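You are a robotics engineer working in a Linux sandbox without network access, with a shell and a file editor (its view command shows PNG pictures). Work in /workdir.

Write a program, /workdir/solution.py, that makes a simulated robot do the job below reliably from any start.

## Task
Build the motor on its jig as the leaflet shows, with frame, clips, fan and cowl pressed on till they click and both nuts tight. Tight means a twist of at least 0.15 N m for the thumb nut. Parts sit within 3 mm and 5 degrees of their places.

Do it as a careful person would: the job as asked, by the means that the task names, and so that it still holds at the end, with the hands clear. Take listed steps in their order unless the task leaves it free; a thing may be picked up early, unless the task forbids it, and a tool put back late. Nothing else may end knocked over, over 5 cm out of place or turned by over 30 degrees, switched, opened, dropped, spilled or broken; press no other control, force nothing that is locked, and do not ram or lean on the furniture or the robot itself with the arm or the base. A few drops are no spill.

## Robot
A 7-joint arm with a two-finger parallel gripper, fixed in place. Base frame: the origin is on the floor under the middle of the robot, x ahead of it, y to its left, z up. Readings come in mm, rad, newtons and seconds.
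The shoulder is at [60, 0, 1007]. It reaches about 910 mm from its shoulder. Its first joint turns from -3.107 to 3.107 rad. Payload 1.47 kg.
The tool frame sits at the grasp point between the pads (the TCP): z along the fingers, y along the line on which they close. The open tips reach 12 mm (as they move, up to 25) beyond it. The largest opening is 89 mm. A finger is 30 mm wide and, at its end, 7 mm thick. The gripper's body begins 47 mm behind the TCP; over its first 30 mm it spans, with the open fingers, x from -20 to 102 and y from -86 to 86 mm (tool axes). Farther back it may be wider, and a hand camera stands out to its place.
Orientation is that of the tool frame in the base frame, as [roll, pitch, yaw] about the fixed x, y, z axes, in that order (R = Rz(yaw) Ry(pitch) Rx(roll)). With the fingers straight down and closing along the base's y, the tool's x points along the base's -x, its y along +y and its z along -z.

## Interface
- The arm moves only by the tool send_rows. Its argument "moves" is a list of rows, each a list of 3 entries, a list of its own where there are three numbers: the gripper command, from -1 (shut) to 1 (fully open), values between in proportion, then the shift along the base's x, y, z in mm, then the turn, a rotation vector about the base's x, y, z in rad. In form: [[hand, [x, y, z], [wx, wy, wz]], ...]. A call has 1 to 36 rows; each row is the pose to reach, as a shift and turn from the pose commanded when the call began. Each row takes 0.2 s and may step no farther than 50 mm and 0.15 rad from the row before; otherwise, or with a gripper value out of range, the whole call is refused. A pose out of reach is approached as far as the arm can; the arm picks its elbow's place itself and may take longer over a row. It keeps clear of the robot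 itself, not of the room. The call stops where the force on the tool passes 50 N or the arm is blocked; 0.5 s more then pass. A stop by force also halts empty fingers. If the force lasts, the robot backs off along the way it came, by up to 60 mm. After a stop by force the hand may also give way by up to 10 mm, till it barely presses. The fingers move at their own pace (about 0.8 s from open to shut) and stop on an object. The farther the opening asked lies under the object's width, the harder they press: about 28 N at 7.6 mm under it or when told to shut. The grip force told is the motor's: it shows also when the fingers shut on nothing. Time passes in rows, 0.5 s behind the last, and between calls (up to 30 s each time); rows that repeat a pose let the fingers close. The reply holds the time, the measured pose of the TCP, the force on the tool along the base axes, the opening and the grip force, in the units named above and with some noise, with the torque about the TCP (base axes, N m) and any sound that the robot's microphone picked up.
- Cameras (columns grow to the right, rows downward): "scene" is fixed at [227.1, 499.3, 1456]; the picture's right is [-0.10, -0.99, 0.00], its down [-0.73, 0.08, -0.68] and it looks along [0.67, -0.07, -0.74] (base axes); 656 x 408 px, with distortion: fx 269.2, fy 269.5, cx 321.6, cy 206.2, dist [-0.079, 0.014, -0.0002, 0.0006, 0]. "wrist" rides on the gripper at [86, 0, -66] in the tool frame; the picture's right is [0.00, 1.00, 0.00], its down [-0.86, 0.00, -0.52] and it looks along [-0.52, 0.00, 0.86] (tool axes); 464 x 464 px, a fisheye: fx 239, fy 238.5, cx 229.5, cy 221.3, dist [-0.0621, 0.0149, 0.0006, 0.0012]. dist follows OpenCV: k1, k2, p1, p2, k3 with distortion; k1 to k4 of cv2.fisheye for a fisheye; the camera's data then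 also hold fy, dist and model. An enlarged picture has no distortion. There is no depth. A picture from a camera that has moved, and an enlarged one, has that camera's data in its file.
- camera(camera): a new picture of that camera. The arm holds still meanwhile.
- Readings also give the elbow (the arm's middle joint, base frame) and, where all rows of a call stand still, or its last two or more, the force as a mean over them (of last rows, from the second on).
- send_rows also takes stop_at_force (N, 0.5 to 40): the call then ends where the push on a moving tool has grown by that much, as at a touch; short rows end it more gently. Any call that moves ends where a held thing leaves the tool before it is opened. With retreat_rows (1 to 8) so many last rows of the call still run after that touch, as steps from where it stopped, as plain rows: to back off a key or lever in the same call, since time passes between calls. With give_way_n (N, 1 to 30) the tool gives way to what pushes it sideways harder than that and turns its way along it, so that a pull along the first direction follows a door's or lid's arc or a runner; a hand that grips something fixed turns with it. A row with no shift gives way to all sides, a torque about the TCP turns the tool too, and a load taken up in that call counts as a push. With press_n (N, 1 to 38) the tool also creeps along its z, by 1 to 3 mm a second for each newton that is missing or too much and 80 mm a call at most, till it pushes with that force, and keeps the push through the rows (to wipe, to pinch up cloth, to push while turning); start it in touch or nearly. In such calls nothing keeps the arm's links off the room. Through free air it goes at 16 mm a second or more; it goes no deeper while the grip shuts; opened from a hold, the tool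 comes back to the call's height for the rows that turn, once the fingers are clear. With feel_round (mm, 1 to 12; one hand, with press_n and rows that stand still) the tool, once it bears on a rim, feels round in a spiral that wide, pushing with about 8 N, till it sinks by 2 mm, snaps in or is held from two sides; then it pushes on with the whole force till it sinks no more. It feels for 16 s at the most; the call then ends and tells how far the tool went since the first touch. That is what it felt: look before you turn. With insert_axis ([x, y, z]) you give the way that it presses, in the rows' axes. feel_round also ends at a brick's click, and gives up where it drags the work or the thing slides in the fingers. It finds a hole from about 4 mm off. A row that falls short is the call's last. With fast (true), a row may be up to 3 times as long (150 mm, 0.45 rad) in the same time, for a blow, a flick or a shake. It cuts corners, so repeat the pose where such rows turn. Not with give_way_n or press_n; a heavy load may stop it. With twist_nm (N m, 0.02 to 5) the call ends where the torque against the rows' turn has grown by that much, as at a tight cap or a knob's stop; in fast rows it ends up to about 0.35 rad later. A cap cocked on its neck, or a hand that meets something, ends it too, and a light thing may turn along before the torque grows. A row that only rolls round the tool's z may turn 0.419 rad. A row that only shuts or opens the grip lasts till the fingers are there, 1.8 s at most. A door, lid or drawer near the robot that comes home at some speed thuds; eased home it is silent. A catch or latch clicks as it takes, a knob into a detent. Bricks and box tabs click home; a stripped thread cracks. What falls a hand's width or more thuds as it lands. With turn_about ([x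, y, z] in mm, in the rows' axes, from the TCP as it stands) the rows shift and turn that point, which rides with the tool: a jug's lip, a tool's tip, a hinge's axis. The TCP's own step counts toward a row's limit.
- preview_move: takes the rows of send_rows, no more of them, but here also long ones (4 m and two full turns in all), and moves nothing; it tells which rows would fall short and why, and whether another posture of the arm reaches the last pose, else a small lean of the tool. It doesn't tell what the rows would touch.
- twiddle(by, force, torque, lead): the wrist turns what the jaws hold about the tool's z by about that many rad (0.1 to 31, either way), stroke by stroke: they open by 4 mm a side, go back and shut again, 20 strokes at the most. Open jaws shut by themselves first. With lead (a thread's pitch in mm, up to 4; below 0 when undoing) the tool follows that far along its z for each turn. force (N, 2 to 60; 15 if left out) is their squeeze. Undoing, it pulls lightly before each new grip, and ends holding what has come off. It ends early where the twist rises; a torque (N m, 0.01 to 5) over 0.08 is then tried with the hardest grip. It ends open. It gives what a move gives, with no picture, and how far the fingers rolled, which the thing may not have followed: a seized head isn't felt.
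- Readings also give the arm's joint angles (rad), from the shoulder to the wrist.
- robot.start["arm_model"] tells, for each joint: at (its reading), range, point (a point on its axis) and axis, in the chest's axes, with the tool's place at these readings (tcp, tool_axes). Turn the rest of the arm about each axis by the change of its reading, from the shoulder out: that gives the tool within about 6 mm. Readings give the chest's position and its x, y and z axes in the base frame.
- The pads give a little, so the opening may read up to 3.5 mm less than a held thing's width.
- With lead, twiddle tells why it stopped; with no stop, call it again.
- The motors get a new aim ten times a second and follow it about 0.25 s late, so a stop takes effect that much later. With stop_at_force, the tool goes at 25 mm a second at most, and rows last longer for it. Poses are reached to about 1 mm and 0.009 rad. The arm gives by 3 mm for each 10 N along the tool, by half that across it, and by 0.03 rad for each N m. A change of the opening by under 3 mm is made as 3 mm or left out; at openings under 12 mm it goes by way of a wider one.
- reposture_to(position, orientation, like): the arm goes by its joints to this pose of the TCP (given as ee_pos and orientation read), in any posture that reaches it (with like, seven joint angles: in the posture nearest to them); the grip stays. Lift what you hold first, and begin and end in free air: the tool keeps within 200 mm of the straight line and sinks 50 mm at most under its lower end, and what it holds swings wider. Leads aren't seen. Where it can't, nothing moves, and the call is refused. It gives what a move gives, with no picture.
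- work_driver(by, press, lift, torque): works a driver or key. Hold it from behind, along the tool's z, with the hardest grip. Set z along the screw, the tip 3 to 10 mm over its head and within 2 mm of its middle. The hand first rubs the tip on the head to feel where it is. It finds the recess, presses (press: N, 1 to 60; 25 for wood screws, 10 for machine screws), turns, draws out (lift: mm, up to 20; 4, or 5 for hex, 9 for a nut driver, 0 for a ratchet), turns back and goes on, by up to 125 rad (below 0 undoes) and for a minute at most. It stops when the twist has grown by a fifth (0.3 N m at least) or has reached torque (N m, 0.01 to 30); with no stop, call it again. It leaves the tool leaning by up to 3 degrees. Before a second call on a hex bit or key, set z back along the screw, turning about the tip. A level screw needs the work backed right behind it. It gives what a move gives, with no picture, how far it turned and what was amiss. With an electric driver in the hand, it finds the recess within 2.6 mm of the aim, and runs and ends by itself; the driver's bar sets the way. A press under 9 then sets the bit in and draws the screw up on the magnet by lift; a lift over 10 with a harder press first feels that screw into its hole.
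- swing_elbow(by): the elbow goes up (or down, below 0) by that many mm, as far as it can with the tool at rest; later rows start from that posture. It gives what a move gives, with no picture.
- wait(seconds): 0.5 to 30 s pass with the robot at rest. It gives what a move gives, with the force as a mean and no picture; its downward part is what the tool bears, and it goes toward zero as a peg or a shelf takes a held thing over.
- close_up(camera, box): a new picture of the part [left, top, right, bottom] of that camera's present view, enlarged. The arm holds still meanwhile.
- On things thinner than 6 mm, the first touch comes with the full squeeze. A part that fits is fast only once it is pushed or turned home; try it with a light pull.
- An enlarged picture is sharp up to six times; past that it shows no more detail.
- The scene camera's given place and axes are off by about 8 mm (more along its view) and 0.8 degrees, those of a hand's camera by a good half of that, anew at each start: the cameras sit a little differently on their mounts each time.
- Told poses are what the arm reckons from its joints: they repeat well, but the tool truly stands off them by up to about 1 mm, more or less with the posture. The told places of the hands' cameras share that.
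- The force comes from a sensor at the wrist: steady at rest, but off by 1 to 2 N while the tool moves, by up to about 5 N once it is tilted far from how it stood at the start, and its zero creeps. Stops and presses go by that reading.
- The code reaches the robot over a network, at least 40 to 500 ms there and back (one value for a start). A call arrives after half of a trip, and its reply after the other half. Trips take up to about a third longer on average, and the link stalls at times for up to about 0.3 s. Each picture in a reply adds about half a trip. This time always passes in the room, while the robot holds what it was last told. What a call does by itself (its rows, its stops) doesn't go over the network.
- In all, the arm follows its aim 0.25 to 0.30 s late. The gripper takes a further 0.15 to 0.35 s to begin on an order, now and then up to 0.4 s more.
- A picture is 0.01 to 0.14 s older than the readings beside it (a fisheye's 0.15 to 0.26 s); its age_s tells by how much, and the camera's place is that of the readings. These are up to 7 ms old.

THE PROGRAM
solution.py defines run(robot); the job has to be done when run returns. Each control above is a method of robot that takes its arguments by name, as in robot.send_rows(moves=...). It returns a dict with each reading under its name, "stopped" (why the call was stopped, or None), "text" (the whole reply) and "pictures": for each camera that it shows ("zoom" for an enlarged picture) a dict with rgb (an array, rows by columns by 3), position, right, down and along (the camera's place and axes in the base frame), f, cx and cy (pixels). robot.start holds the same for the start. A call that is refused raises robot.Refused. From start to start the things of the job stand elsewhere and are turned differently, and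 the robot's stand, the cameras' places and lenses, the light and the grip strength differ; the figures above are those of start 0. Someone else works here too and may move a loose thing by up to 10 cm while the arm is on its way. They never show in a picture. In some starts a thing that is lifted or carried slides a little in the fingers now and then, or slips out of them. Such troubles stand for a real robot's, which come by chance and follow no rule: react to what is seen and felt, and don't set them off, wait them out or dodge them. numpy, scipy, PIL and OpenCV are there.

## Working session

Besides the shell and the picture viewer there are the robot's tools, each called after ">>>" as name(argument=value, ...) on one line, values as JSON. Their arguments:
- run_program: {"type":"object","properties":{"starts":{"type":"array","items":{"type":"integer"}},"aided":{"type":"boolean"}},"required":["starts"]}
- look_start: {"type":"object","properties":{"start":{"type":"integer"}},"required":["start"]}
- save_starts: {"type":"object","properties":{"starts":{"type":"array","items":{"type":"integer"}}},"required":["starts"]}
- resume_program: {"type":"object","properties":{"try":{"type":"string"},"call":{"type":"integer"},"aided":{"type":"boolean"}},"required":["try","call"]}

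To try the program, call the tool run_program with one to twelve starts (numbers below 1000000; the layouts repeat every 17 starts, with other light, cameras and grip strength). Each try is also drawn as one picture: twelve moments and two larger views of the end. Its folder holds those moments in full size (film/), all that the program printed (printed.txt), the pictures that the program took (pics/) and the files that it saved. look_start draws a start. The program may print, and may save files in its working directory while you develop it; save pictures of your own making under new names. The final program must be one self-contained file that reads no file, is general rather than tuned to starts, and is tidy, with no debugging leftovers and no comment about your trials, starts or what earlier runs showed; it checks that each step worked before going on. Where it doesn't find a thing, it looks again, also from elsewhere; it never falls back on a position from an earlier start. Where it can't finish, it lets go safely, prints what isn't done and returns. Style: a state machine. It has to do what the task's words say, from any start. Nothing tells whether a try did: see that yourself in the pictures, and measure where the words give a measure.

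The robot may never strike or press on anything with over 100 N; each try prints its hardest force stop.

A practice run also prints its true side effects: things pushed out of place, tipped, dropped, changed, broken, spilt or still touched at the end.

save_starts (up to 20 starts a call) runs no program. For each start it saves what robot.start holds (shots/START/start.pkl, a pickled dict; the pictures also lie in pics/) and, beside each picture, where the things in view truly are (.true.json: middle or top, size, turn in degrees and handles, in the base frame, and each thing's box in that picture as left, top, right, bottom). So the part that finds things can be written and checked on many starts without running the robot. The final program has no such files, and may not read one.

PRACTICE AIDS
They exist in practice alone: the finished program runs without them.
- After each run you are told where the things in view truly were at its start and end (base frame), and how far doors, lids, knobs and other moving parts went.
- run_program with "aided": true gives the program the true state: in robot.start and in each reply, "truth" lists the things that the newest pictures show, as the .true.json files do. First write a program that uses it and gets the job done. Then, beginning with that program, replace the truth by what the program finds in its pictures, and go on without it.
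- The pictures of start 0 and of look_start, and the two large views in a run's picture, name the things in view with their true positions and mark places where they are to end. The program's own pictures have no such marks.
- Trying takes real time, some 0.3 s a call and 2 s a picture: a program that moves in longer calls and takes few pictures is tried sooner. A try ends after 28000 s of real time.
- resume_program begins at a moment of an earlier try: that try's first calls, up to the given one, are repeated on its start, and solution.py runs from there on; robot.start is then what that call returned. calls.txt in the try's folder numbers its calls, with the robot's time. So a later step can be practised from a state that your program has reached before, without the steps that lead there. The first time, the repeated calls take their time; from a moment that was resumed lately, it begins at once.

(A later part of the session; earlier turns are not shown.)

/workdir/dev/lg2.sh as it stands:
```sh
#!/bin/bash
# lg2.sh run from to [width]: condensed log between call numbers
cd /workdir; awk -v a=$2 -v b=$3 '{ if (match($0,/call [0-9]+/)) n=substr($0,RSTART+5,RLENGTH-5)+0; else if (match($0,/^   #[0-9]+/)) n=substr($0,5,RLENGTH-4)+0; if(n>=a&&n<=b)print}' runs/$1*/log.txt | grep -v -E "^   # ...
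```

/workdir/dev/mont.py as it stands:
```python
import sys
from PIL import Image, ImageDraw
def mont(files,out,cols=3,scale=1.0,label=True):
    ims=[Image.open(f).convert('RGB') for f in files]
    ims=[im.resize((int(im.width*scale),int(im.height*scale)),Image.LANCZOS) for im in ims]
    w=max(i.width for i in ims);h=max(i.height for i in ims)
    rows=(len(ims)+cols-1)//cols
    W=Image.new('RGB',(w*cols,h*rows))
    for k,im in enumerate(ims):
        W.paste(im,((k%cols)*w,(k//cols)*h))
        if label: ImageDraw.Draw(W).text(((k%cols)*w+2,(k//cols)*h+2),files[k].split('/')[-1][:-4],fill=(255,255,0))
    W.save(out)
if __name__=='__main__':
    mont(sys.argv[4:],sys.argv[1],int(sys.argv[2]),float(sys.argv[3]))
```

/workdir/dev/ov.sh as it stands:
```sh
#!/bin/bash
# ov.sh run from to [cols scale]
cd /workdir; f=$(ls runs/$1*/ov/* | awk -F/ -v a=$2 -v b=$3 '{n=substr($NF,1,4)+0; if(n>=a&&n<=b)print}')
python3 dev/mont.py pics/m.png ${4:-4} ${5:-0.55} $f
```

View /workdir/pics/m.png

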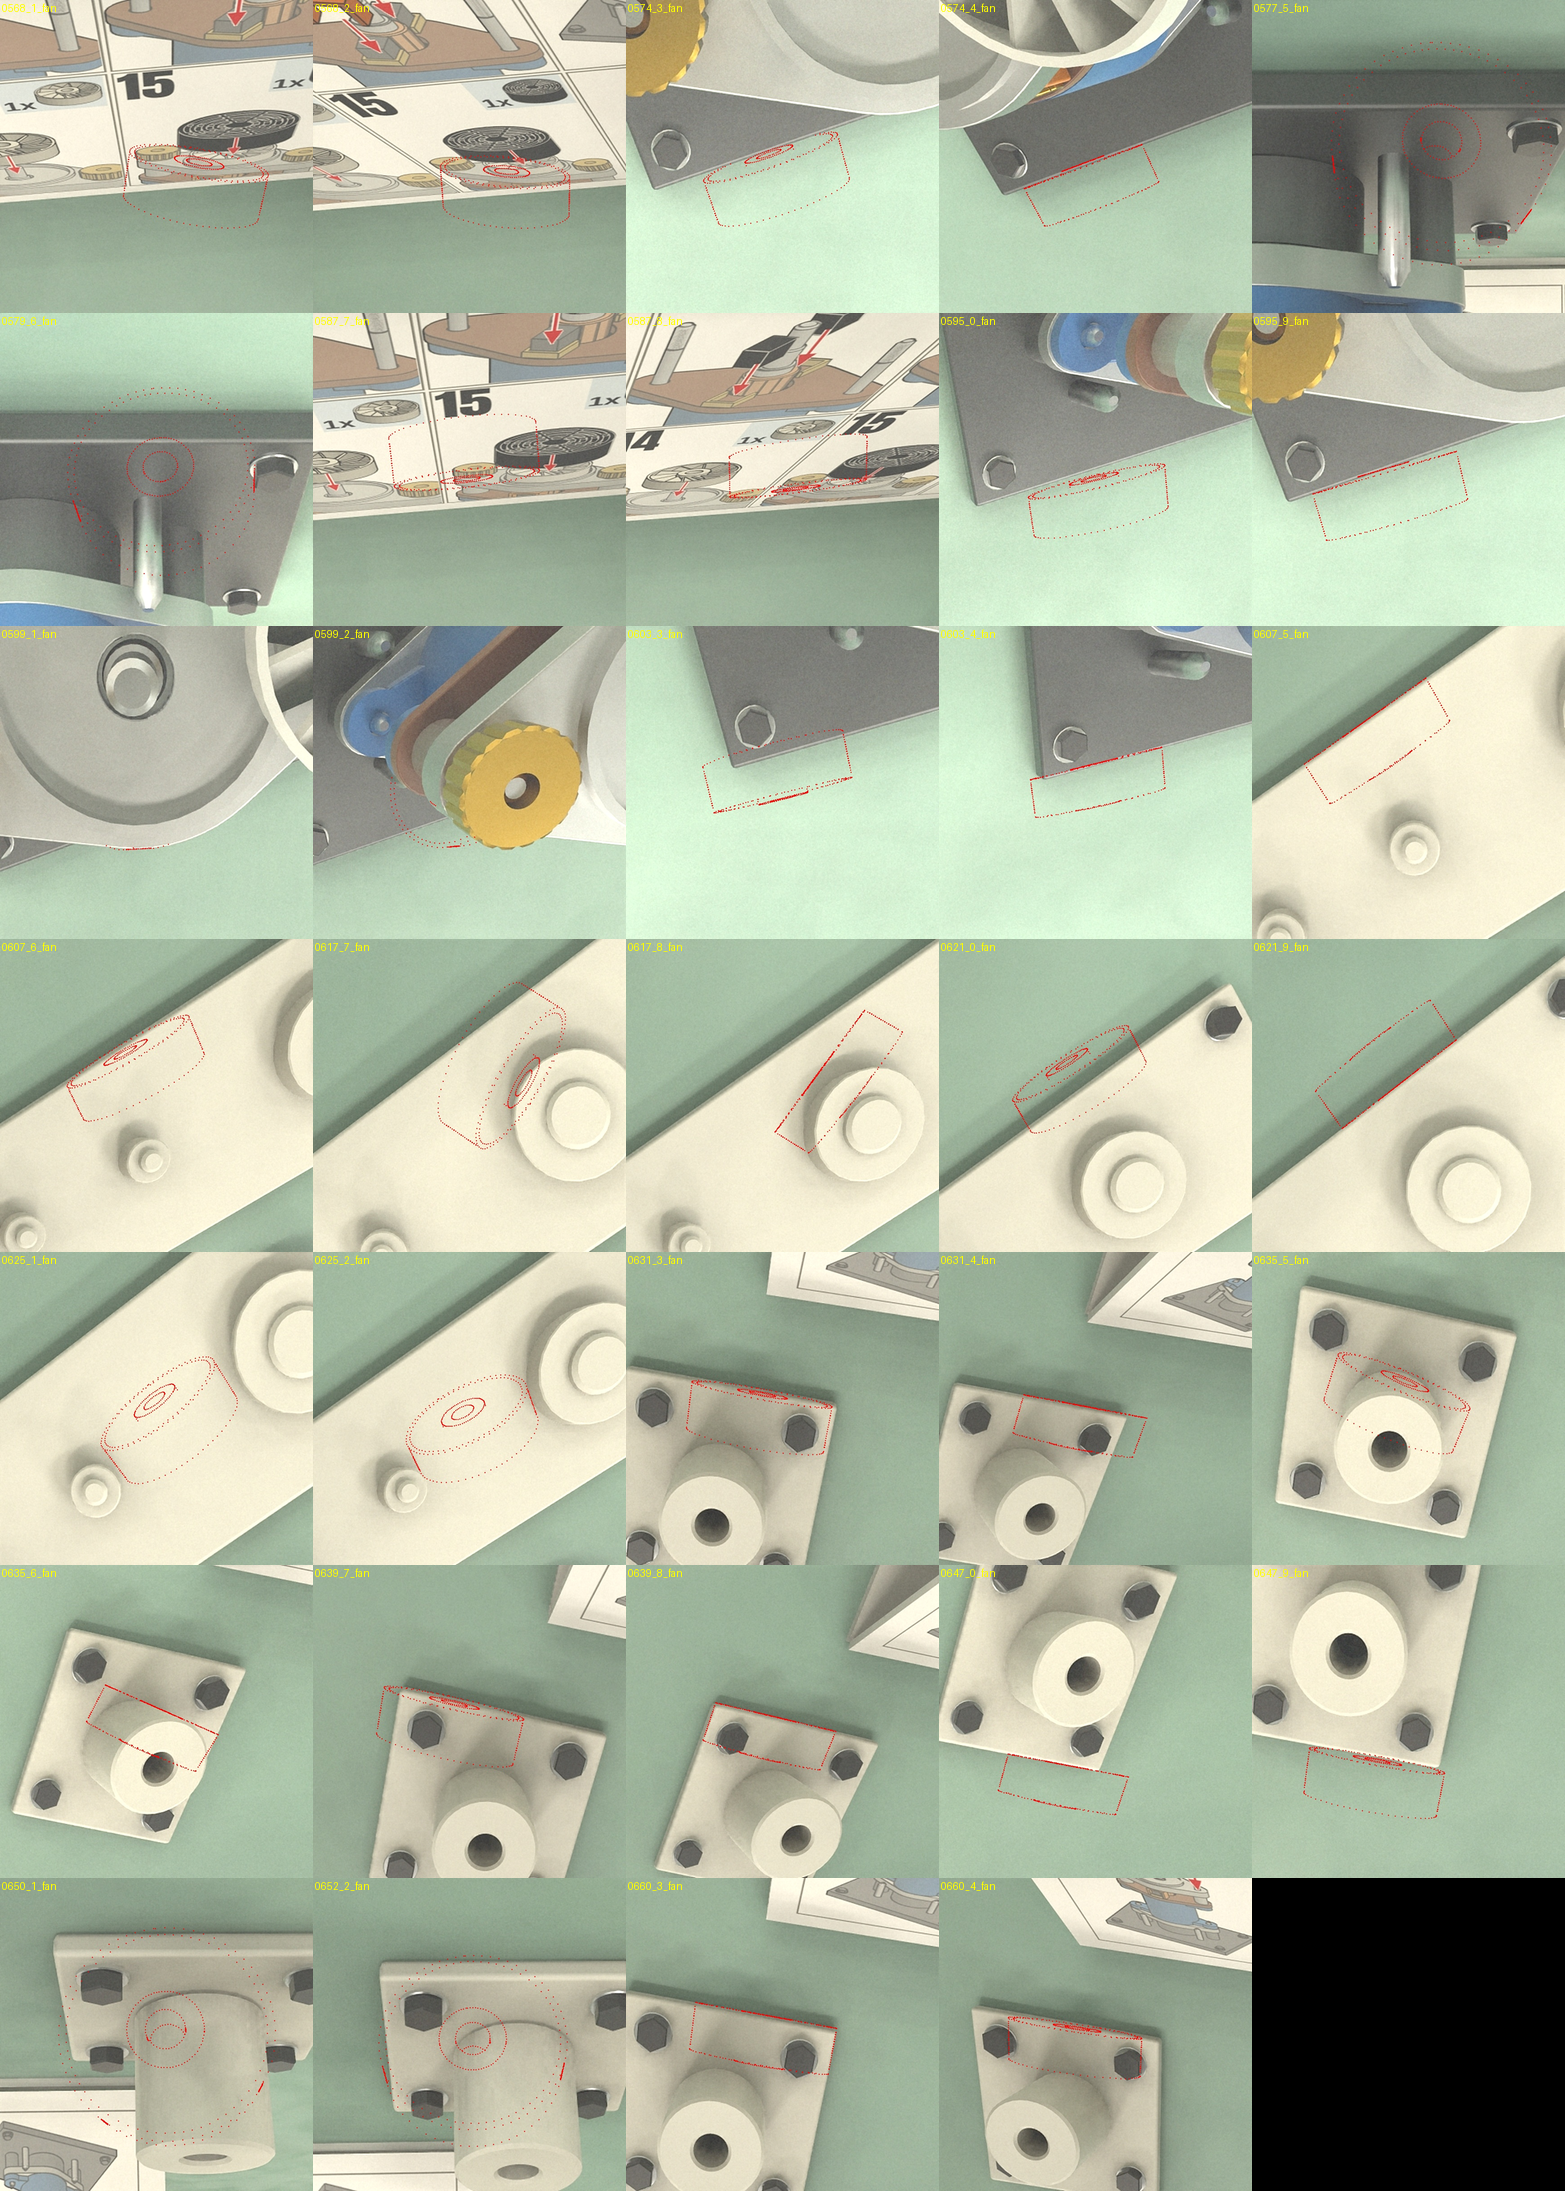

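```bash
cd /workdir; cat dev/x33.py; cd dev; python3 x33.py | tail -40; cd ..; grep -n "MAGNET" -A6 src/b_shapes.py | head -60
```

```text
import re,glob,collections,numpy as np,os
out=[]
for d in sorted(glob.glob('/workdir/runs/02[5-9]*')+glob.glob('/workdir/runs/03*')):
    if not os.path.exists(d+'/log.txt'): continue
    L=open(d+'/log.txt').read()
    for m in re.finditer(r'grasp at .*tilt (\d+).*span 13.2\n== \d magnet approach.*\n((?:[^=].*\n)*)== \d magnet pick.*\n((?:[^=].*\n)*)== (\d) magnet bring call (\d+).*\n((?:[^=].*\n)*)== \d magnet insert.*\n((?:[^=].*\n)*)',L):
        ap,pk,br,ins=m[2],m[3],m[6],m[7]
        w=float(re.findall(r' w([\d.]+)',pk)[-1]); sl=re.search(r'slip \[(.*?)\] \[(.*?)\]',br); s=[float(x) for x in (sl[1]+' '+sl[2]).split()]
        f=re.findall(r'fit \S+ s([\d.]+) n\d+ J\[(.*?)\] yaw(\S+)',ap)[-1]; P=np.array([float(x) for x in f[1].split()]); y=np.radians(float(f[2]))
        ps=[np.array([float(x) for x in q.split()]) for q in re.findall(r' p\[(.*?)\]',pk)]
        ex=[((p-P)[:2]@[np.cos(y),np.sin(y)]) for p in ps[:2]]
        feel='feel' in ins; dd=''
        if feel:
            q=[np.array([float(x) for x in q.split()]) for q in re.findall(r' p\[(.*?)\]',ins)]; k=[i for i,l in enumerate([l for l in ins.splitlines() if ' p[' in l]) if 'feel' in l][0]; dd=f' moved {np.linalg.norm((q[k]-q[k-2])[:2]):.1f}'
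        ws=re.findall(r" w([\d.]+)",br+ins); w=min(float(x) for x in ws); out.append((w,f"{ws[:5]} {os.path.basename(d)[1:]} #{m[5]} tilt{m[1]} w{w} ex{ex[0]:.1f} slipx{s[0]:.1f} yaw{s[5]:.1f} {'feel' if feel else ''}{dd} {'FAIL' if 'SETBACK' in ins else ''} {'off' if 'TEST aim' in br else ''}",feel,s[5],ex[0],int(m[1])))
out.sort()
print(len(out),collections.Counter(o[0] for o in out))
for o in out:
    if o[0]<12.9 or o[2] or abs(o[3])>2: print(o[1])
g=np.array([(o[4],o[3]) for o in out if o[0]>=12.9 and o[5]==0]); print('good ex',np.percentile(g[:,0],[0,10,50,90,100]).round(1),'yaw',np.percentile(g[:,1],[0,10,50,90,100]).round(1))
118 Counter({13.2: 57, 13.3: 35, 13.1: 15, 12.5: 3, 12.2: 2, 12.4: 2, 11.2: 1, 11.6: 1, 11.7: 1, 12.8: 1})
['12.4', '11.6', '11.6', '11.6', '11.2'] 31_start55 #202 tilt0 w11.2 ex0.1 slipx1.6 yaw1.4 feel moved 4.7 FAIL 
['12.4', '12.4', '12.4', '11.6', '11.6'] 31_start55 #139 tilt0 w11.6 ex-0.4 slipx-0.9 yaw-5.2 feel moved 1.7 FAIL 
['13.2', '12.8', '12.8', '12.8', '11.7'] 33_start70 #183 tilt0 w11.7 ex-0.2 slipx-0.1 yaw-3.5 feel moved 4.0  off
['13.1', '13.1', '12.2', '12.2', '12.2'] 30_start46 #132 tilt0 w12.2 ex-0.2 slipx0.2 yaw0.3 feel moved 1.9  
['13.3', '12.2', '12.2', '12.2', '12.2'] 28_start27 #140 tilt0 w12.2 ex-0.3 slipx0.3 yaw-1.8 feel moved 1.0  
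['12.4', '12.4', '12.4', '12.4'] 27_start22 #146 tilt0 w12.4 ex-0.3 slipx0.1 yaw-1.2 feel moved 1.0 FAIL 
['12.4', '12.4', '12.4', '12.4'] 30_start42 #177 tilt0 w12.4 ex0.7 slipx-0.9 yaw-4.0   
['12.5', '12.5', '12.5', '12.5', '12.5'] 28_start28 #143 tilt0 w12.5 ex-0.4 slipx-0.1 yaw-2.0 feel moved 0.4  
['12.5', '12.5', '12.5', '12.5', '12.5'] 29_start38 #249 tilt0 w12.5 ex-0.0 slipx-0.2 yaw-2.5 feel moved 1.8  
['12.5', '12.5', '12.5', '12.5'] 29_start38 #184 tilt0 w12.5 ex-0.0 slipx-1.3 yaw-4.5   
['13.1', '13.1', '13.1', '12.8', '12.8'] 28_start28 #181 tilt0 w12.8 ex0.0 slipx-0.3 yaw-0.8 feel moved 7.9 FAIL 
['13.1', '13.1', '13.1', '13.1', '13.1'] 31_start56 #145 tilt0 w13.1 ex-0.1 slipx0.7 yaw3.3   
['13.2', '13.2', '13.2', '13.2', '13.2'] 27_start19 #114 tilt0 w13.2 ex-0.8 slipx0.5 yaw2.2   
['13.2', '13.2', '13.2', '13.2'] 27_start16 #158 tilt0 w13.2 ex-1.1 slipx-0.1 yaw2.4   
good ex [-1.1 -0.5 -0.   0.4  1. ] yaw [-1.9 -0.8  0.   1.1  3.3]
250:MAGNET = Shape("magnet", [
251-    Prism(common(ring(24.05, 18.65), wedge(53.8 * DEG)), 0, 54, base=True),
252-    Prism(common(ring(24.45, 18.3), wedge(55.5 * DEG)), 1, 53, rim=False, sides=True)], BLACK, 2 * PI,
253-    reversible=True, rests=[(90, 0), (-90, 0)])
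254-ARMATURE = Shape("armature", [
255-    Prism(disc(17.3), 47.5, 81.2, sides=True, base=True),
256-    Prism(disc(15), 81.2, 81.3),
```

```bash
cd /workdir; cat src/b_shapes.py | sed -n 1,372p
```

```text
# ----------------------------------------------------------------------------------------- shapes
# An outline is a function that gives the signed distance from it, below zero inside.

def disc(radius, x0=0.0, y0=0.0):
    return lambda x, y: np.hypot(x - x0, y - y0) - radius


def box(length, width, x0=0.0, y0=0.0):
    return lambda x, y: np.maximum(abs(x - x0) - length / 2, abs(y - y0) - width / 2)


def wedge(half_angle):
    """A sector about the y axis."""
    return lambda x, y: abs(x) * np.cos(half_angle) - y * np.sin(half_angle)


def mirrored(outline):
    return lambda x, y: outline(abs(x), abs(y))


def joined(*outlines):
    return lambda x, y: np.min([outline(x, y) for outline in outlines], axis=0)


def common(*outlines):
    return lambda x, y: np.max([outline(x, y) for outline in outlines], axis=0)


def without(outline, *holes):
    return lambda x, y: np.maximum(outline(x, y), -joined(*holes)(x, y))


def ring(outer, inner):
    return without(disc(outer), disc(inner))


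STUD = 43.0                     # from the motor's axis to each stud
FLANK = np.arcsin(18 / STUD)    # slant of a flange's flat sides


def flange(x, y):
    """The lozenge of the end shields and the brush plate."""
    x, y = abs(x), abs(y)
    along = x * np.cos(FLANK) - y * np.sin(FLANK)
    flat = x * np.sin(FLANK) + y * np.cos(FLANK) - 29
    end = np.where(along > STUD * np.cos(FLANK), np.hypot(x - STUD, y) - 11, flat)
    return np.where(along < 0, np.hypot(x, y) - 29, end)


def normals(outline, points, step=0.01):
    x, y = points.T
    slope = np.c_[outline(x + step, y) - outline(x - step, y), outline(x, y + step) - outline(x, y - step)]
    return slope / np.maximum(np.linalg.norm(slope, axis=1, keepdims=True), 1e-9)


class Prism:
    """An outline drawn out from foot to top. From above, its rim, its sides and its base may show as clean edges."""

    def __init__(self, outline, foot, top, rim=True, sides=False, base=False):
        self.outline, self.foot, self.top, self.shows_sides = outline, foot, top, sides
        self.levels = [top] * rim + [foot] * base

    @cached_property
    def loops(self):
        """Points along the outline, with their normals."""
        grid = np.arange(-80, 80, 0.2)
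        inside = (self.outline(*np.meshgrid(grid, grid)) < 0).astype(np.uint8)
        loops = []
        for contour in cv2.findContours(inside, cv2.RETR_LIST, cv2.CHAIN_APPROX_NONE)[0]:
            points = grid[contour[:, 0]]
            for _ in range(2):
                points = points - normals(self.outline, points) * self.outline(*points.T)[:, None]
            loops.append((points, normals(self.outline, points)))
        return loops

    def rim(self, levels):
        """Points and directions along its level edges, away from corners."""
        edges = [np.zeros((0, 6))]
        for height in levels:
            for points, normal in self.loops:
                smooth = (np.roll(normal, 5, 0) * np.roll(normal, -5, 0)).sum(1) > 0.6
                keep = np.flatnonzero(smooth)[::int(np.clip(len(points) / 60, 3, 12))]
                level = np.zeros(len(keep))
                edges.append(np.c_[points[keep], level + height, -normal[keep, 1], normal[keep, 0], level])
        return np.vstack(edges)

    def silhouette(self, eye):
        """Points and directions along the upright edges that bound it as seen from eye."""
        edges = [np.zeros((0, 6))]
        heights = np.arange(self.foot + 1.2, self.top - 1, np.clip((self.top - self.foot) / 20, 0.7, 1.5))
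        for points, normal in self.loops:
            facing = (normal * (points - eye[:2])).sum(1) < 0
            for index in np.flatnonzero(facing != np.roll(facing, 1)):
                edges.append(np.array([[*points[index], z, 0, 0, 1] for z in heights]).reshape(-1, 6))
        return np.vstack(edges)

    def skin(self, spacing):
        """Points all over its sides and its ends."""
        around = np.vstack([points[::round(spacing / 0.25)] for points, _ in self.loops])
        x, y = (axis.ravel() for axis in np.meshgrid(*[np.arange(-80, 80, spacing)] * 2))
        heights = np.linspace(self.foot, self.top, int((self.top - self.foot) / spacing) + 2)
        return np.vstack([np.c_[x, y, 0 * x + z][self.outline(x, y) < 0] for z in (self.foot, self.top)]
                         + [np.c_[around, np.full(len(around), z)] for z in heights])


class Shape:
    """A thing's prisms. The one with index face is its most telling top face, and paint is that face's colour.

    It looks the same after a turn by period (0 for a round thing), and upside down as well if it is reversible.
    Fallen over, it lies in one of the rests, which are given as for leaning().
    """

    def __init__(self, name, prisms, paint=None, period=0.0, face=0, reversible=False, rests=()):
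        self.name, self.prisms, self.paint, self.period = name, prisms, paint, period
        self.face = prisms[face]
        self.height = max(prism.top for prism in prisms)
        self.flips = [pose()] + [shift(z=self.height) @ leaning(y=180)] * reversible
        self.rests = [pose()] + [leaning(*rest) for rest in rests]

    @cached_property
    def rims(self):
        return np.vstack([prism.rim(prism.levels) for prism in self.prisms])

    @cached_property
    def all_rims(self):
        """Its level edges, save those that another prism covers or nearly repeats."""
        rims = []
        for prism, up in product(self.prisms, (1, -1)):
            rim = prism.rim([prism.top if up > 0 else prism.foot])
            inward = np.c_[-rim[:, 4], rim[:, 3], np.full(len(rim), up)]
            keep = ~self.holds(rim[:, :3] + 0.6 * inward)
            for other, edges in rims:
                if len(edges) and abs(edges[0, 2] - rim[0, 2]) < 1.5:
                    keep &= abs(other.outline(rim[:, 0], rim[:, 1])) > 1.5
            rims.append((prism, rim[keep]))
        return np.vstack([edges for _, edges in rims])

    @cached_property
    def cloud(self):
        return np.vstack([prism.skin(3.0) for prism in self.prisms])

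    @cached_property
    def skin(self):
        return np.vstack([prism.skin(1.0) for prism in self.prisms])

    @cached_property
    def radius(self):
        return np.linalg.norm(self.cloud[:, :2], axis=1).max()

    @cached_property
    def centre(self):
        """About its centre of mass."""
        return self.skin.mean(0)

    @cached_property
    def size(self):
        """How far it reaches from its centre."""
        return np.linalg.norm(self.cloud - self.centre, axis=1).max()

    @cached_property
    def middle(self):
        spots = self.spots(-np.inf, 0)
        return (spots.min(0) + spots.max(0)) / 2

    def holds(self, points, margin=0.0):
        """Which of the points (in its own frame) lie inside it, grown by the margin."""
        inside = np.zeros(points.shape[:-1], bool)
        for prism in self.prisms:
            level = (points[..., 2] > prism.foot - margin) & (points[..., 2] < prism.top + margin)
            inside[level] |= prism.outline(points[level][:, 0], points[level][:, 1]) < margin
        return inside

    def hides(self, points, eye):
        """Which of the points it hides from the eye, all in its own frame."""
        rays = eye - points
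        start = 0.8 / np.linalg.norm(rays, axis=1)
        leave = (np.linalg.norm(points[:, :2], axis=1) + self.radius) / (np.linalg.norm(rays[:, :2], axis=1) + 1e-9)
        hidden = np.zeros(len(points), bool)
        for prism in self.prisms:
            ends = (np.array([[prism.foot + 0.15], [prism.top - 0.15]]) - points[:, 2]) / (rays[:, 2] + 1e-9)
            low, high = np.maximum(ends.min(0), start), np.minimum(ends.max(0), np.minimum(leave, 1.0))
            open_to = np.flatnonzero((high > low) & ~hidden)
            shares = low[open_to] + np.linspace(0, 1, 20)[:, None] ** 2 * (high - low)[open_to]
            x, y = (points[open_to, :2] + shares[..., None] * rays[open_to, :2]).transpose(2, 0, 1)
            hidden[open_to] = (prism.outline(x, y) < -0.15).any(0)
        return hidden

    def edges(self, eye, complete):
        """Its clean edges as seen from above, or all its edges."""
        sides = [prism.silhouette(eye) for prism in self.prisms if complete or prism.shows_sides]
        return np.vstack([self.all_rims if complete else self.rims] + sides)

    def spots(self, low, high):
        """Points on the plane of its face whose distance from the face's outline lies between low and high."""
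        grid = np.linspace(-1, 1, 48) * (self.radius + max(high, 0))
        x, y = (axis.ravel() for axis in np.meshgrid(grid, grid))
        distance = self.face.outline(x, y)
        keep = (distance > low) & (distance < high)
        return np.c_[x[keep], y[keep], np.full(keep.sum(), self.face.top)]


@dataclass
class Paint:
    """A colour: the logarithms of red and of blue over green, and the range of brightness beside the bench's."""
    red: float
    blue: float
    spread: float
    darkest: float = 0.0
    lightest: float = 9.0


METAL = Paint(0.0, -0.01, 0.08, darkest=0.85)
PLASTIC = Paint(0.0, -0.01, 0.09)
BLACK = Paint(0.02, 0.01, 0.09, lightest=0.85)
BLUE = Paint(-0.31, 0.34, 0.17)
ORANGE = Paint(0.54, -0.52, 0.17)
COPPER = Paint(0.38, -0.28, 0.2)
BRASS = Paint(0.23, -0.7, 0.18)
BROWN = Paint(0.33, -0.17, 0.11)
RED = Paint(0.55, -0.07, 0.2)

STUD_HOLES = mirrored(disc(3.5, STUD))
ALL_ROUND = [(45, 0), (90, 0), (135, 0), (180, 0)]
FLAT_OR_PROPPED = [(180, 0), (35, 0), (0, 35), (145, 0), (0, 145)]
LUGS = joined(disc(29), mirrored(disc(10, STUD)), box(2 * STUD, 16))

JIG = Shape("jig", [
    Prism(box(155.4, 103.6), -34, -25.05),
    Prism(joined(ring(25.9, 9), mirrored(disc(7.8, STUD))), -25.05, -1.05),
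    Prism(mirrored(disc(3, 33.7, 21.2)), -25, 10, rim=False)], BLACK, PI)
DRIVE_SHIELD = Shape("drive end shield", [
    Prism(without(flange, disc(6.5)), 0, 7.5, rim=False),
    Prism(without(flange, disc(13.2)), 7.5, 9.8, rim=False),
    Prism(flange, 9.7, 9.8),
    Prism(ring(24.1, 14.15), 9.8, 13.9),
    Prism(mirrored(disc(3, STUD)), 9.8, 24, rim=False)], METAL, PI, face=2, rests=FLAT_OR_PROPPED)
FAN_SHIELD = Shape("fan end shield", [
    Prism(without(flange, disc(6.5), STUD_HOLES), 0, 11.9),
    Prism(ring(25.7, 23.6), 11.9, 15.7)], METAL, PI, rests=FLAT_OR_PROPPED)
BEARING = Shape("bearing", [
    Prism(ring(10.7, 7.41), 7.9, 8),
    Prism(ring(13, 5.2), 0, 7.9, rim=False, sides=True)], RED, reversible=True,
    rests=[(90, 0), (45, 0), (-45, 0)])
FRAME = Shape("frame", [
    Prism(without(LUGS, disc(24.95)), 52, 59.6),
    Prism(ring(29, 25), 0, 52, rim=False, sides=True),
    Prism(mirrored(without(disc(10, STUD), disc(3.35, STUD))), 0, 7.8),
    Prism(mirrored(disc(3, STUD)), 59.6, 110, rim=False, sides=True)], BLUE, PI,
    rests=[(30, 0), (0, 30), (60, 0)] + [(90, 0, roll) for roll in range(-24, 25, 12)])
MAGNET = Shape("magnet", [
    Prism(common(ring(24.05, 18.65), wedge(53.8 * DEG)), 0, 54, base=True),
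    Prism(common(ring(24.45, 18.3), wedge(55.5 * DEG)), 1, 53, rim=False, sides=True)], BLACK, 2 * PI,
    reversible=True, rests=[(90, 0), (-90, 0)])
ARMATURE = Shape("armature", [
    Prism(disc(17.3), 47.5, 81.2, sides=True, base=True),
    Prism(disc(15), 81.2, 81.3),
    Prism(disc(13), 81.3, 88, rim=False),
    Prism(disc(10), 88, 109.4, sides=True),
    Prism(disc(7), 109.4, 115.5),
    Prism(disc(5), 115.5, 129.1, sides=True),
    Prism(disc(4), 129.1, 144.7, sides=True),
    Prism(disc(2.8), 144.7, 146),
    Prism(disc(5), 0, 47.5, rim=False)], COPPER, face=1, rests=[(76, 0), (90, 0), (101, 0)])
BRUSH_PLATE = Shape("brush plate", [
    Prism(without(flange, disc(11.9), STUD_HOLES), 0, 6),
    Prism(mirrored(without(box(14, 14.6, 0, 20.3), box(10.8, 16, 0, 18))), 6, 11, rim=False)], BROWN, PI,
    rests=FLAT_OR_PROPPED)
BRUSH = Shape("brush", [Prism(box(9.8, 14.5), 0, 13.5, sides=True, base=True)], BLACK, PI,
              reversible=True, rests=[(90, 0), (0, 90)])
CLIP = Shape("clip", [
    Prism(box(19.1, 12.85), 14.6, 16.9, base=True),
    Prism(mirrored(box(2.1, 12.85, 8.5)), 0, 14.6, rim=False, sides=True, base=True)], ORANGE, PI,
    rests=[(90, 0), (0, 90), (180, 0)])
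SLEEVE = Shape("sleeve", [Prism(ring(7.47, 4.24), 0, 20)], METAL, reversible=True, rests=[(90, 0)])
NUT = Shape("thumb nut", [
    Prism(ring(10.75, 3.33), 14, 15),
    Prism(ring(11.4, 3.33), 4.8, 14, rim=False),
    Prism(ring(7.3, 4.0), 0, 4.8, rim=False)], BRASS, rests=ALL_ROUND)
FAN = Shape("fan", [
    Prism(ring(22.46, 20.89), 0, 13.9),
    Prism(ring(8, 4.13), 0, 14.9),
    Prism(ring(22.4, 4.2), 0, 13.4, rim=False)], PLASTIC, face=2, rests=ALL_ROUND)
COWL = Shape("cowl", [
    Prism(ring(28.8, 26.2), 0, 24),
    Prism(joined(disc(6.35), ring(12.03, 10.15), ring(17.57, 15.55), ring(23.07, 21.03)), 22, 24),
    Prism(disc(28.7), 22.1, 23.9, rim=False)], BLACK, face=2, rests=ALL_ROUND)


def holder(length, width, radius, height):
    """A bolted plate with a post on it."""
    bolts = mirrored(disc(6, length / 2 - 11, width / 2 - 11))
    return Shape("holder", [Prism(box(length, width), 0, 8), Prism(bolts, 8, 12), Prism(disc(radius), 8, height)])


HOLDERS = {BEARING: holder(84, 84, 9, 27), BRUSH_PLATE: holder(140, 84, 17, 24), ARMATURE: holder(72, 72, 17, 45)}
STORED = {BEARING: 18.0, BRUSH_PLATE: 18.0, ARMATURE: 8.0}      # how high their holders keep these over the bench


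def tip_reach(width):
    """How far the finger tips stand beyond the TCP at an opening; the fingers swing on 55 mm links."""
    return np.sqrt(55 ** 2 - (width / 2 - 9) ** 2) - 29.8


def hand_blocks(width):
    """One side of the hand as blocks in the tool's frame, a little oversize: their least and greatest x, y and z."""
    tip, inner = tip_reach(width), width / 2
    return np.array([
        [(-15.5, inner - 0.8, tip - 12), (15.5, inner + 8.2, tip + 0.5)],
        [(-16, inner - 0.8, tip - 30), (16, inner + 14.2, tip - 12)],
        [(-18, inner - 1, tip - 48), (18, inner + 30, tip - 30)],
        [(-21, inner - 1, -47), (21, inner + 45, tip - 48)],
        [(-22, -86, -150), (22, 86, -45)],
        [(0, -35, -150), (104, 35, -45)],
        [(-56, -55, -300), (60, 55, -82)]])


def fingers(width):
    """The fingers and the palm as a shape in the tool's frame."""
    shape = Shape("fingers", [Prism(mirrored(box(*(high - low)[:2], *(high + low)[:2] / 2)), low[2], high[2])
                              for low, high in hand_blocks(width)[:5]])
    shape.radius = 90.0
    return shape


def clearance(tool, width, points):
    """How near the hand comes to the points on its way along its fingers to a pose."""
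    local = carry(inverse(tool), points)
    local[:, 1] = abs(local[:, 1])
    return min(np.c_[low[:2] - local[:, :2], local - high].max(1).min(initial=np.inf)
               for low, high in hand_blocks(width))


def underside(tool, width):
    """The height of the hand's lowest corner."""
    up = tool[2, :3].copy()
    up[1] = -abs(up[1])
    return tool[2, 3] + (hand_blocks(width) * up).min(1).sum(1).min()


@dataclass(eq=False)
class Thing:
    """A shape somewhere, and how well the pictures bear that out (0 to 1). A stray may lie any way up."""
    shape: Shape
    pose: np.ndarray
    score: float = 1.0
    stray: bool = False

    @property
    def middle(self):
        """The middle of its face, or a stray's centre."""
        return carry(self.pose, self.shape.centre if self.stray else self.shape.middle)

    @property
    def cloud(self):
        return carry(self.pose, self.shape.cloud)

    @property
    def bottom(self):
        return self.cloud[:, 2].min()

    @property
    def bounds(self):
        """Points that a picture of it should take in."""
        rims = self.shape.rims[:, :3]
        return self.cloud if self.stray else carry(self.pose, np.vstack([rims, rims * [1, 1, 0]]))

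    def holds(self, points, margin=0.0):
        return self.shape.holds(carry(inverse(self.pose), points), margin)

    def moved(self, frame, score=1.0):
        return replace(self, pose=frame, score=score)
```

```bash
cd /workdir/dev; cat >> x33.py <<'E'
print(collections.Counter((o[5],o[0]<12.9) for o in out))
E
python3 x33.py | tail -1; cd ..; for r in 031_start55 028_start28 029_start38 030_start46; do grep -A12 "magnet bring" runs/$r/log.txt | grep -E "slip|#[0-9]+ [0-9]+ " | cut -c1-130 | head -14; echo; done
```

```text
Counter({(0, False): 107, (0, True): 11})
   #140 34  t310 p[-108.8    6.4   84.3] F[ 0.1 -0.1 -0.8] w12.4
   #141 17  t314 p[-44.9  19.1 192. ] F[ 0.1 -0.2 -0.9] w12.4
   slip [-0.94  0.33  0.46] [-0.03 -1.47 -5.2 ]
   #144 8  t317 p[  0.2  18.4 137.9] F[ 0.1 -0.4 -1.1] w12.4
   #145 12 {'stop': 5} t318 p[  0.8  18.8 131.9] F[-0.2 -0.4  0. ] w11.6 stopped in row 4:
   #146 2 {'pres': 10, 'feel': 3, 'inse': [0, 0, -1]} t335 p[  1.1  16.9 130.9] F[1.1 0.2 6.6] w11.6 the tool went since the first
   #147 2  t336 p[  1.1  16.8 130.9] F[0.9 0.  6.5] w11.6
   #149 13  t340 p[-47.8  18.  186.1] F[ 0.6 -0.1 -1. ] w11.6
   slip [-0.05 -0.07  0.14] [-0.15  0.01  0.41]
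   #152 7  t343 p[ -0.6  18.8 137.8] F[ 0.4 -0.2 -0.9] w11.6
   #153 12 {'stop': 5} t344 p[ -0.3  19.3 131.5] F[0.  0.  0.2] w11.6 stopped in row 4:
   #154 2 {'pres': 10, 'feel': 3, 'inse': [0, 0, -1]} t361 p[ -0.5  19.2 130.2] F[-0.3 -3.5  7.8] w11.6 the tool went since the fi
   #155 2  t362 p[ -0.8  19.7 130.1] F[-0.6 -3.3  7.9] w11.6
   #157 13  t366 p[-48.5  20.4 185.7] F[ 0.3 -0.3 -1. ] w11.6

   #130 5  t288 p[-249.3 -103.4   55.9] F[-0.3 -0.1 -0.1] w22.4
   slip [0. 0. 0.] [ 0.  0. -0.]
   #131 2  t290 p[-249.6 -103.5   55.8] F[-0.3  0.  -0.2] w0.0
   #132 2  t291 p[-249.6 -103.5   55.8] F[-0.4 -0.1 -0.2] w8.0
   #133 23  t297 p[-336.6 -173.8  268.6] F[ 0.   0.  -0.2] w88.8
   #135 8  t300 p[-295.1 -128.7  188.6] F[-0.3  0.   0.1] w88.8
   #137 8  t303 p[-187.4 -104.7  188.7] F[-0.4  0.1  0.1] w88.8
   #144 36  t332 p[-45.3  18.4 191.5] F[ 0.   0.  -0.3] w12.5
   #145 3  t333 p[-45.1  18.5 191.5] F[ 0.   0.1 -0.2] w12.5
   slip [-0.14 -0.1   0.39] [-0.29 -1.32 -2.02]
   #148 8  t337 p[ -0.8  17.6 138. ] F[-0.1  0.4 -0.6] w12.5
   #149 5  t339 p[ -0.9  18.2 138.3] F[-0.1  0.5 -0.7] w12.5
   #150 12 {'stop': 5} t340 p[ -0.6  18.9 131.8] F[-0.3  0.2  0.3] w12.5 stopped in row 4:
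   #151 2 {'pres': 10, 'feel': 3, 'inse': [0, 0, -1]} t350 p[-0.5 18.1 95.2] F[-0.5  0.3  0.6] w12.5 the tool went since the first

   #169 12  t347 p[-155.8  -85.3   54.7] F[-0.1  0.1 -0.4] w22.4
   slip [0. 0. 0.] [ 0. -0. -0.]
   #170 2  t348 p[-155.9  -85.4   54.5] F[-0.2 -0.2 -0.5] w0.0
   #171 2  t350 p[-155.9  -85.4   54.5] F[-0.2  0.1 -0.6] w8.0
   #172 19  t354 p[-118.9  -56.2  268.9] F[-0.2  0.1  0. ] w89.0
   #174 9  t357 p[-194.2 -155.5  189.2] F[-0.2 -0.2 -0.7] w89.0
   #176 8  t359 p[ -84.3 -156.   189. ] F[-0.4 -0.3 -0.5] w89.0
   #185 28  t383 p[-44.9  17.3 191.8] F[-0.1 -0.3 -1.3] w12.5
   slip [-1.34  0.47 -0.09] [ 0.39  0.1  -4.52]
   #188 8  t385 p[  0.6  18.  137.8] F[-0.2  0.  -1.3] w12.5
   #189 5  t387 p[  1.   18.9 137.5] F[-0.2 -0.4 -0.9] w12.5
   #190 12 {'stop': 5} t390 p[ 1.5 19.2 95.7] F[ 0.  -0.3  1.3] w12.5
   #191 2  t391 p[ 1.4 19.  94.5] F[-0.3 -0.4 -0.2] w21.8
   #192 5  t393 p[  1.2  18.3 144.7] F[-0.1 -0.1 -0.5] w21.8

   #133 36  t292 p[-63.8   5.7 192.3] F[ 0.3 -0.2 -0.1] w13.1
   #134 9  t294 p[-44.6  18.  192.1] F[ 0.1 -0.2 -0.4] w13.1
   slip [ 0.22 -0.01  0.15] [-0.74 -0.17  0.28]
   #137 8  t297 p[ -0.3  17.6 138.5] F[ 0.2 -0.1 -0.2] w12.2
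   #138 12 {'stop': 5} t298 p[ -0.1  17.8 133.1] F[ 0.1 -0.2 -0.4] w12.2 stopped in row 3:
   #139 2 {'pres': 10, 'feel': 3, 'inse': [0, 0, -1]} t307 p[-1.9 18.6 95.7] F[-0.5  0.7  0.9] w12.2 the tool went since the first
   #140 2  t309 p[-1.9 18.6 95.6] F[ 0.  -0.2  0.1] w21.1
   #141 5  t310 p[ -1.7  19.  145.7] F[-0.1 -0.3 -0.2] w21.1
   #155 30  t339 p[-104.8  -49.6   84.2] F[ 0.2  0.5 -0.3] w13.1
   #156 16  t343 p[-45.4 -17.  191.5] F[ 0.4 -0.1 -0.4] w13.1
   slip [-0.18 -0.1   0.13] [-0.02 -0.16  0.48]
   #159 8  t346 p[  0.1 -17.3 137.9] F[ 0.2  0.2 -0.3] w13.1
   #160 12 {'stop': 5} t349 p[  0.2 -16.9  95.3] F[0.5 0.3 1.1] w13.1
   #161 2  t351 p[  0.3 -17.3  94.5] F[-0.1 -0.4  0.8] w21.8
```

```bash
cd /workdir; dev/lg2.sh 033_start67 150 260 170 | head -70; dev/ov.sh 033_start67 170 250 5 0.45; cat dev/x30.py
```

```text
 #151 8 {'stop': 6} t316 p[-328.3 -157.3 30.7] F[-0.2 -0.3 0.2] w25.3
== 4 magnet bring call 153 real 289
 fit 0156_4_magnet s0.84 n116 J[-44.58 1.4 128.78] yaw-179.9 up[-0.1 -0.27]
 fit 0157_5_frame s0.78 n363 J[ 0.54 0.58 10.44] yaw-0.2 up[ 0.03 -0.07]
 slip [-0.28 -0.07 -0.05] [ 0.09 -0.18 -0.07]
== 4 magnet insert call 157 real 300
 #161 12 {'stop': 5} t337 p[ 0.3 -17.1 95.5] F[-0.3 -0.2 1. ] w13.1
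== 4 magnet check call 163 real 308
 fit 0169_7_magnet s0.94 n127 J[ 0.79 0.11 13.28] yaw178.8 up[-0.02 0.2 ]
 fit 0169_9_magnet s0.94 n127 J[ 0.79 0.11 13.29] yaw178.8 up[-0.02 0.2 ]
== 4 magnet count_in call 169 real 312
 grasp at [399.46 519.51 867.41] wrist 3 tilt 0 room 57 cost 17 span 20.0
 fit 0171_0_armature s0.85 n470 J[-325.02 49.65 -25.56] yaw105.1 up[-0.04 0.02]
 #172 16 {'stop': 6} t355 p[-325.2 50.2 93.2] F[ 0.2 -0.3 0.1] w31.7
== 5 armature bring call 174 real 317
!! TEST DROP at row 6 of 33
!! SETBACK bring the armature was lost or held up on the way
 slip [0. 0. 0.] [ 0. -0. -0.]
 fit 0177_1_armature s0.33 n316 J[-216.24 28.84 -7.89] yaw63.2 up[1.75 0.46]
 fit 0177_2_armature s0.30 n291 J[-217.01 25.23 -13.57] yaw63.1 up[2.15 4.79]
!! SETBACK recover the armature does not show in the fingers
== 5 armature put_down call 177 real 321
 #179 36 {'stop': 3} t371 p[-199.5 100.1 120.4] F[ 0.5 0.1 -1.9] w8.0 stopped in row 11
== 5 armature search call 181 real 327
 identify at [-142.67 223.59 -33.43] 21s [0.57, 0.57, 0.57, 0.56, 0.56, 0.56, 0.55, 0.55] tilt 90 bottom 0.3
 fit 0187_4_armature s0.52 n495 J[-224.97 221.1 -16.47] yaw81.9 up[56.73 -8.05]
 nudge cost inf [-245.61 179.2 3.01] [-185.61 179.31 3.01]
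== 5 armature nudge call 187 real 374
 #189 11 {'stop': 5} t411 p[-245.6 179.1 3.5] F[ 0. -0.6 0.4] w0.0
 #190 21 {'stop': 12} t416 p[-186.4 178.8 3.1] F[-1.1 0.7 0.7] w0.0
== 5 armature search call 191 real 384
 #193 reposture_to t424 p[-189.7 -127.9 326.2] F[ 0.4 -0.3 0.4] w0.0
 identify at [-141.61 222.53 -33.43] 27s [0.59, 0.59, 0.58, 0.58, 0.58, 0.58, 0.57, 0.57] tilt 90 bottom -0.3
 fit 0199_6_armature s0.54 n577 J[-224.48 220.54 -17.39] yaw82.3 up[56.78 -7.65]
 nudge cost inf [-245.08 179.17 3.01] [-185.08 179.27 3.01]
== 5 armature nudge call 199 real 455
 #201 11 {'stop': 5} t462 p[-245.2 179.3 2.9] F[ 0. -0.1 0.7] w0.0
 #202 21 {'stop': 12} t467 p[-185.2 178.7 3.3] F[-0.7 -0.1 1.2] w0.0
== 5 armature search call 203 real 464
 #205 reposture_to t476 p[-188.9 -127.9 325.7] F[ 0. -0.2 -0.1] w0.0
 identify at [-141.61 222.53 -33.43] 16s [0.57, 0.57, 0.57, 0.56, 0.56, 0.56, 0.56, 0.55] tilt 90 bottom 0.3
 fit 0211_8_armature s0.53 n496 J[-223.76 220.62 -16.49] yaw82.3 up[56.78 -7.66]
 nudge cost inf [-244.37 179.23 3.01] [-184.37 179.34 3.01]
== 5 armature nudge call 211 real 519
 #213 11 {'stop': 5} t512 p[-244.5 179.1 2.7] F[-0.1 -0.2 0.5] w0.0
 #214 21 {'stop': 12} t517 p[-185.2 179.5 3.5] F[-0.9 0.2 1.2] w0.0
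== 5 armature search call 215 real 526
 #217 reposture_to t525 p[-189.3 -128.3 326.3] F[ 0.1 -0.3 -0.2] w0.0
 identify at [-141.61 222.53 -33.43] 15s [0.62, 0.62, 0.61, 0.61, 0.61, 0.6, 0.6, 0.6] tilt 90 bottom -0.3
 fit 0223_0_armature s0.53 n577 J[-223.4 220.95 -17.22] yaw82.2 up[56.77 -7.73]
 nudge cost inf [-244.01 179.46 3.01] [-184.01 179.57 3.01]
== 5 armature nudge call 223 real 568
 #225 11 {'stop': 5} t561 p[-243.2 179.3 3.3] F[-0.2 -0.2 0.7] w0.0
 #226 21 {'stop': 12} t566 p[-183.9 179. 3.6] F[-0.6 -0.3 0.8] w0.0
== 5 armature search call 227 real 575
 #229 reposture_to t574 p[-188.2 -127.7 326. ] F[ 0.1 -0.2 0.4] w0.0
 identify at [-138.43 223.6 -33.43] 12s [0.64, 0.62, 0.62, 0.62, 0.61, 0.61, 0.61, 0.58] tilt 90 bottom 0.3
 fit 0235_2_armature s0.55 n497 J[-222.78 220. -16.5 ] yaw83.2 up[56.89 -6.79]
 nudge cost inf [-243.31 179.78 3.01] [-183.31 179.88 3.01]
== 5 armature nudge call 235 real 629
 #237 11 {'stop': 5} t611 p[-243.3 180.3 3.5] F[ 0. -0.2 1.2] w0.0
 #238 21 {'stop': 12} t616 p[-183.2 179.3 3.8] F[-0.9 -0.2 1.6] w0.0
== 5 armature search call 239 real 636
 #241 reposture_to t624 p[-188.9 -127.8 325.8] F[-0.1 0.1 -0.4] w0.0
 identify at [-138.43 223.6 -33.43] 10s [0.65, 0.64, 0.64, 0.61, 0.61, 0.61, 0.61, 0.6] tilt 90 bottom -0.2
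 fit 0247_4_armature s0.57 n576 J[-221.81 220.27 -17.1 ] yaw83.2 up[56.89 -6.78]
 nudge cost inf [-242.34 180.05 3.01] [-182.34 180.16 3.01]
== 5 armature nudge call 247 real 681
 #249 11 {'stop': 5} t661 p[-242.6 179.9 3.2] F[-0.2 -0.1 0.9] w0.0
 #250 21 {'stop': 12} t666 p[-182.5 180.9 3.9] F[-0.9 0.5 2.1] w0.0
from off import *
import re,os
from multiprocessing import Pool
SH={'driveend':DRIVE_SHIELD,'fanendsh':FAN_SHIELD,'brushpla':BRUSH_PLATE,'frame':FRAME}
cases=[]
for d in sorted(glob.glob('/workdir/runs/02[89]*')+glob.glob('/workdir/runs/03*')):
    if not os.path.exists(d+'/log.txt'): continue
    L=open(d+'/log.txt').read(); k=0
    for m in re.finditer(r'identify at \[(.*?)\].*tilt (\d+).*\n\s+fit (\d+)_\d_(\w+) s([\d.]+) n\d+ J\[(.*?)\]',L):
        if m[4] in SH and float(m[5])>0.45 and k<3: k+=1; cases.append((os.path.basename(d),m[1],int(m[2]),int(m[3]),m[4],float(m[5]),m[6]))
def go(c):
    run,sp,tilt,n,sh,s,J=c; sp=np.array([float(x) for x in sp.split()]); J=np.array([float(x) for x in J.split()])
    job=state(run,'_0_'); ns=sorted(int(f[-8:-4]) for f in glob.glob(f'/workdir/runs/{run}/views/*'))
    vs=[V(run,ns[ns.index(n)-1]),V(run,n)]; t0=time.time(); t=identify(vs,SH[sh],carry(job.jig.pose,sp),[job.jig]); P=(inverse(job.jig.pose)@t.pose)[:3,3]
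    return f'{run[1:]} {n} {sh} was s{s} t{tilt} now s{t.score:.2f} t{tilt_of(t.pose)/DEG:.0f} d{np.linalg.norm(P-J):.1f} {time.time()-t0:.0f}s'
with Pool(2) as p:
    for r in p.imap(go,cases): print(r,flush=True)
```

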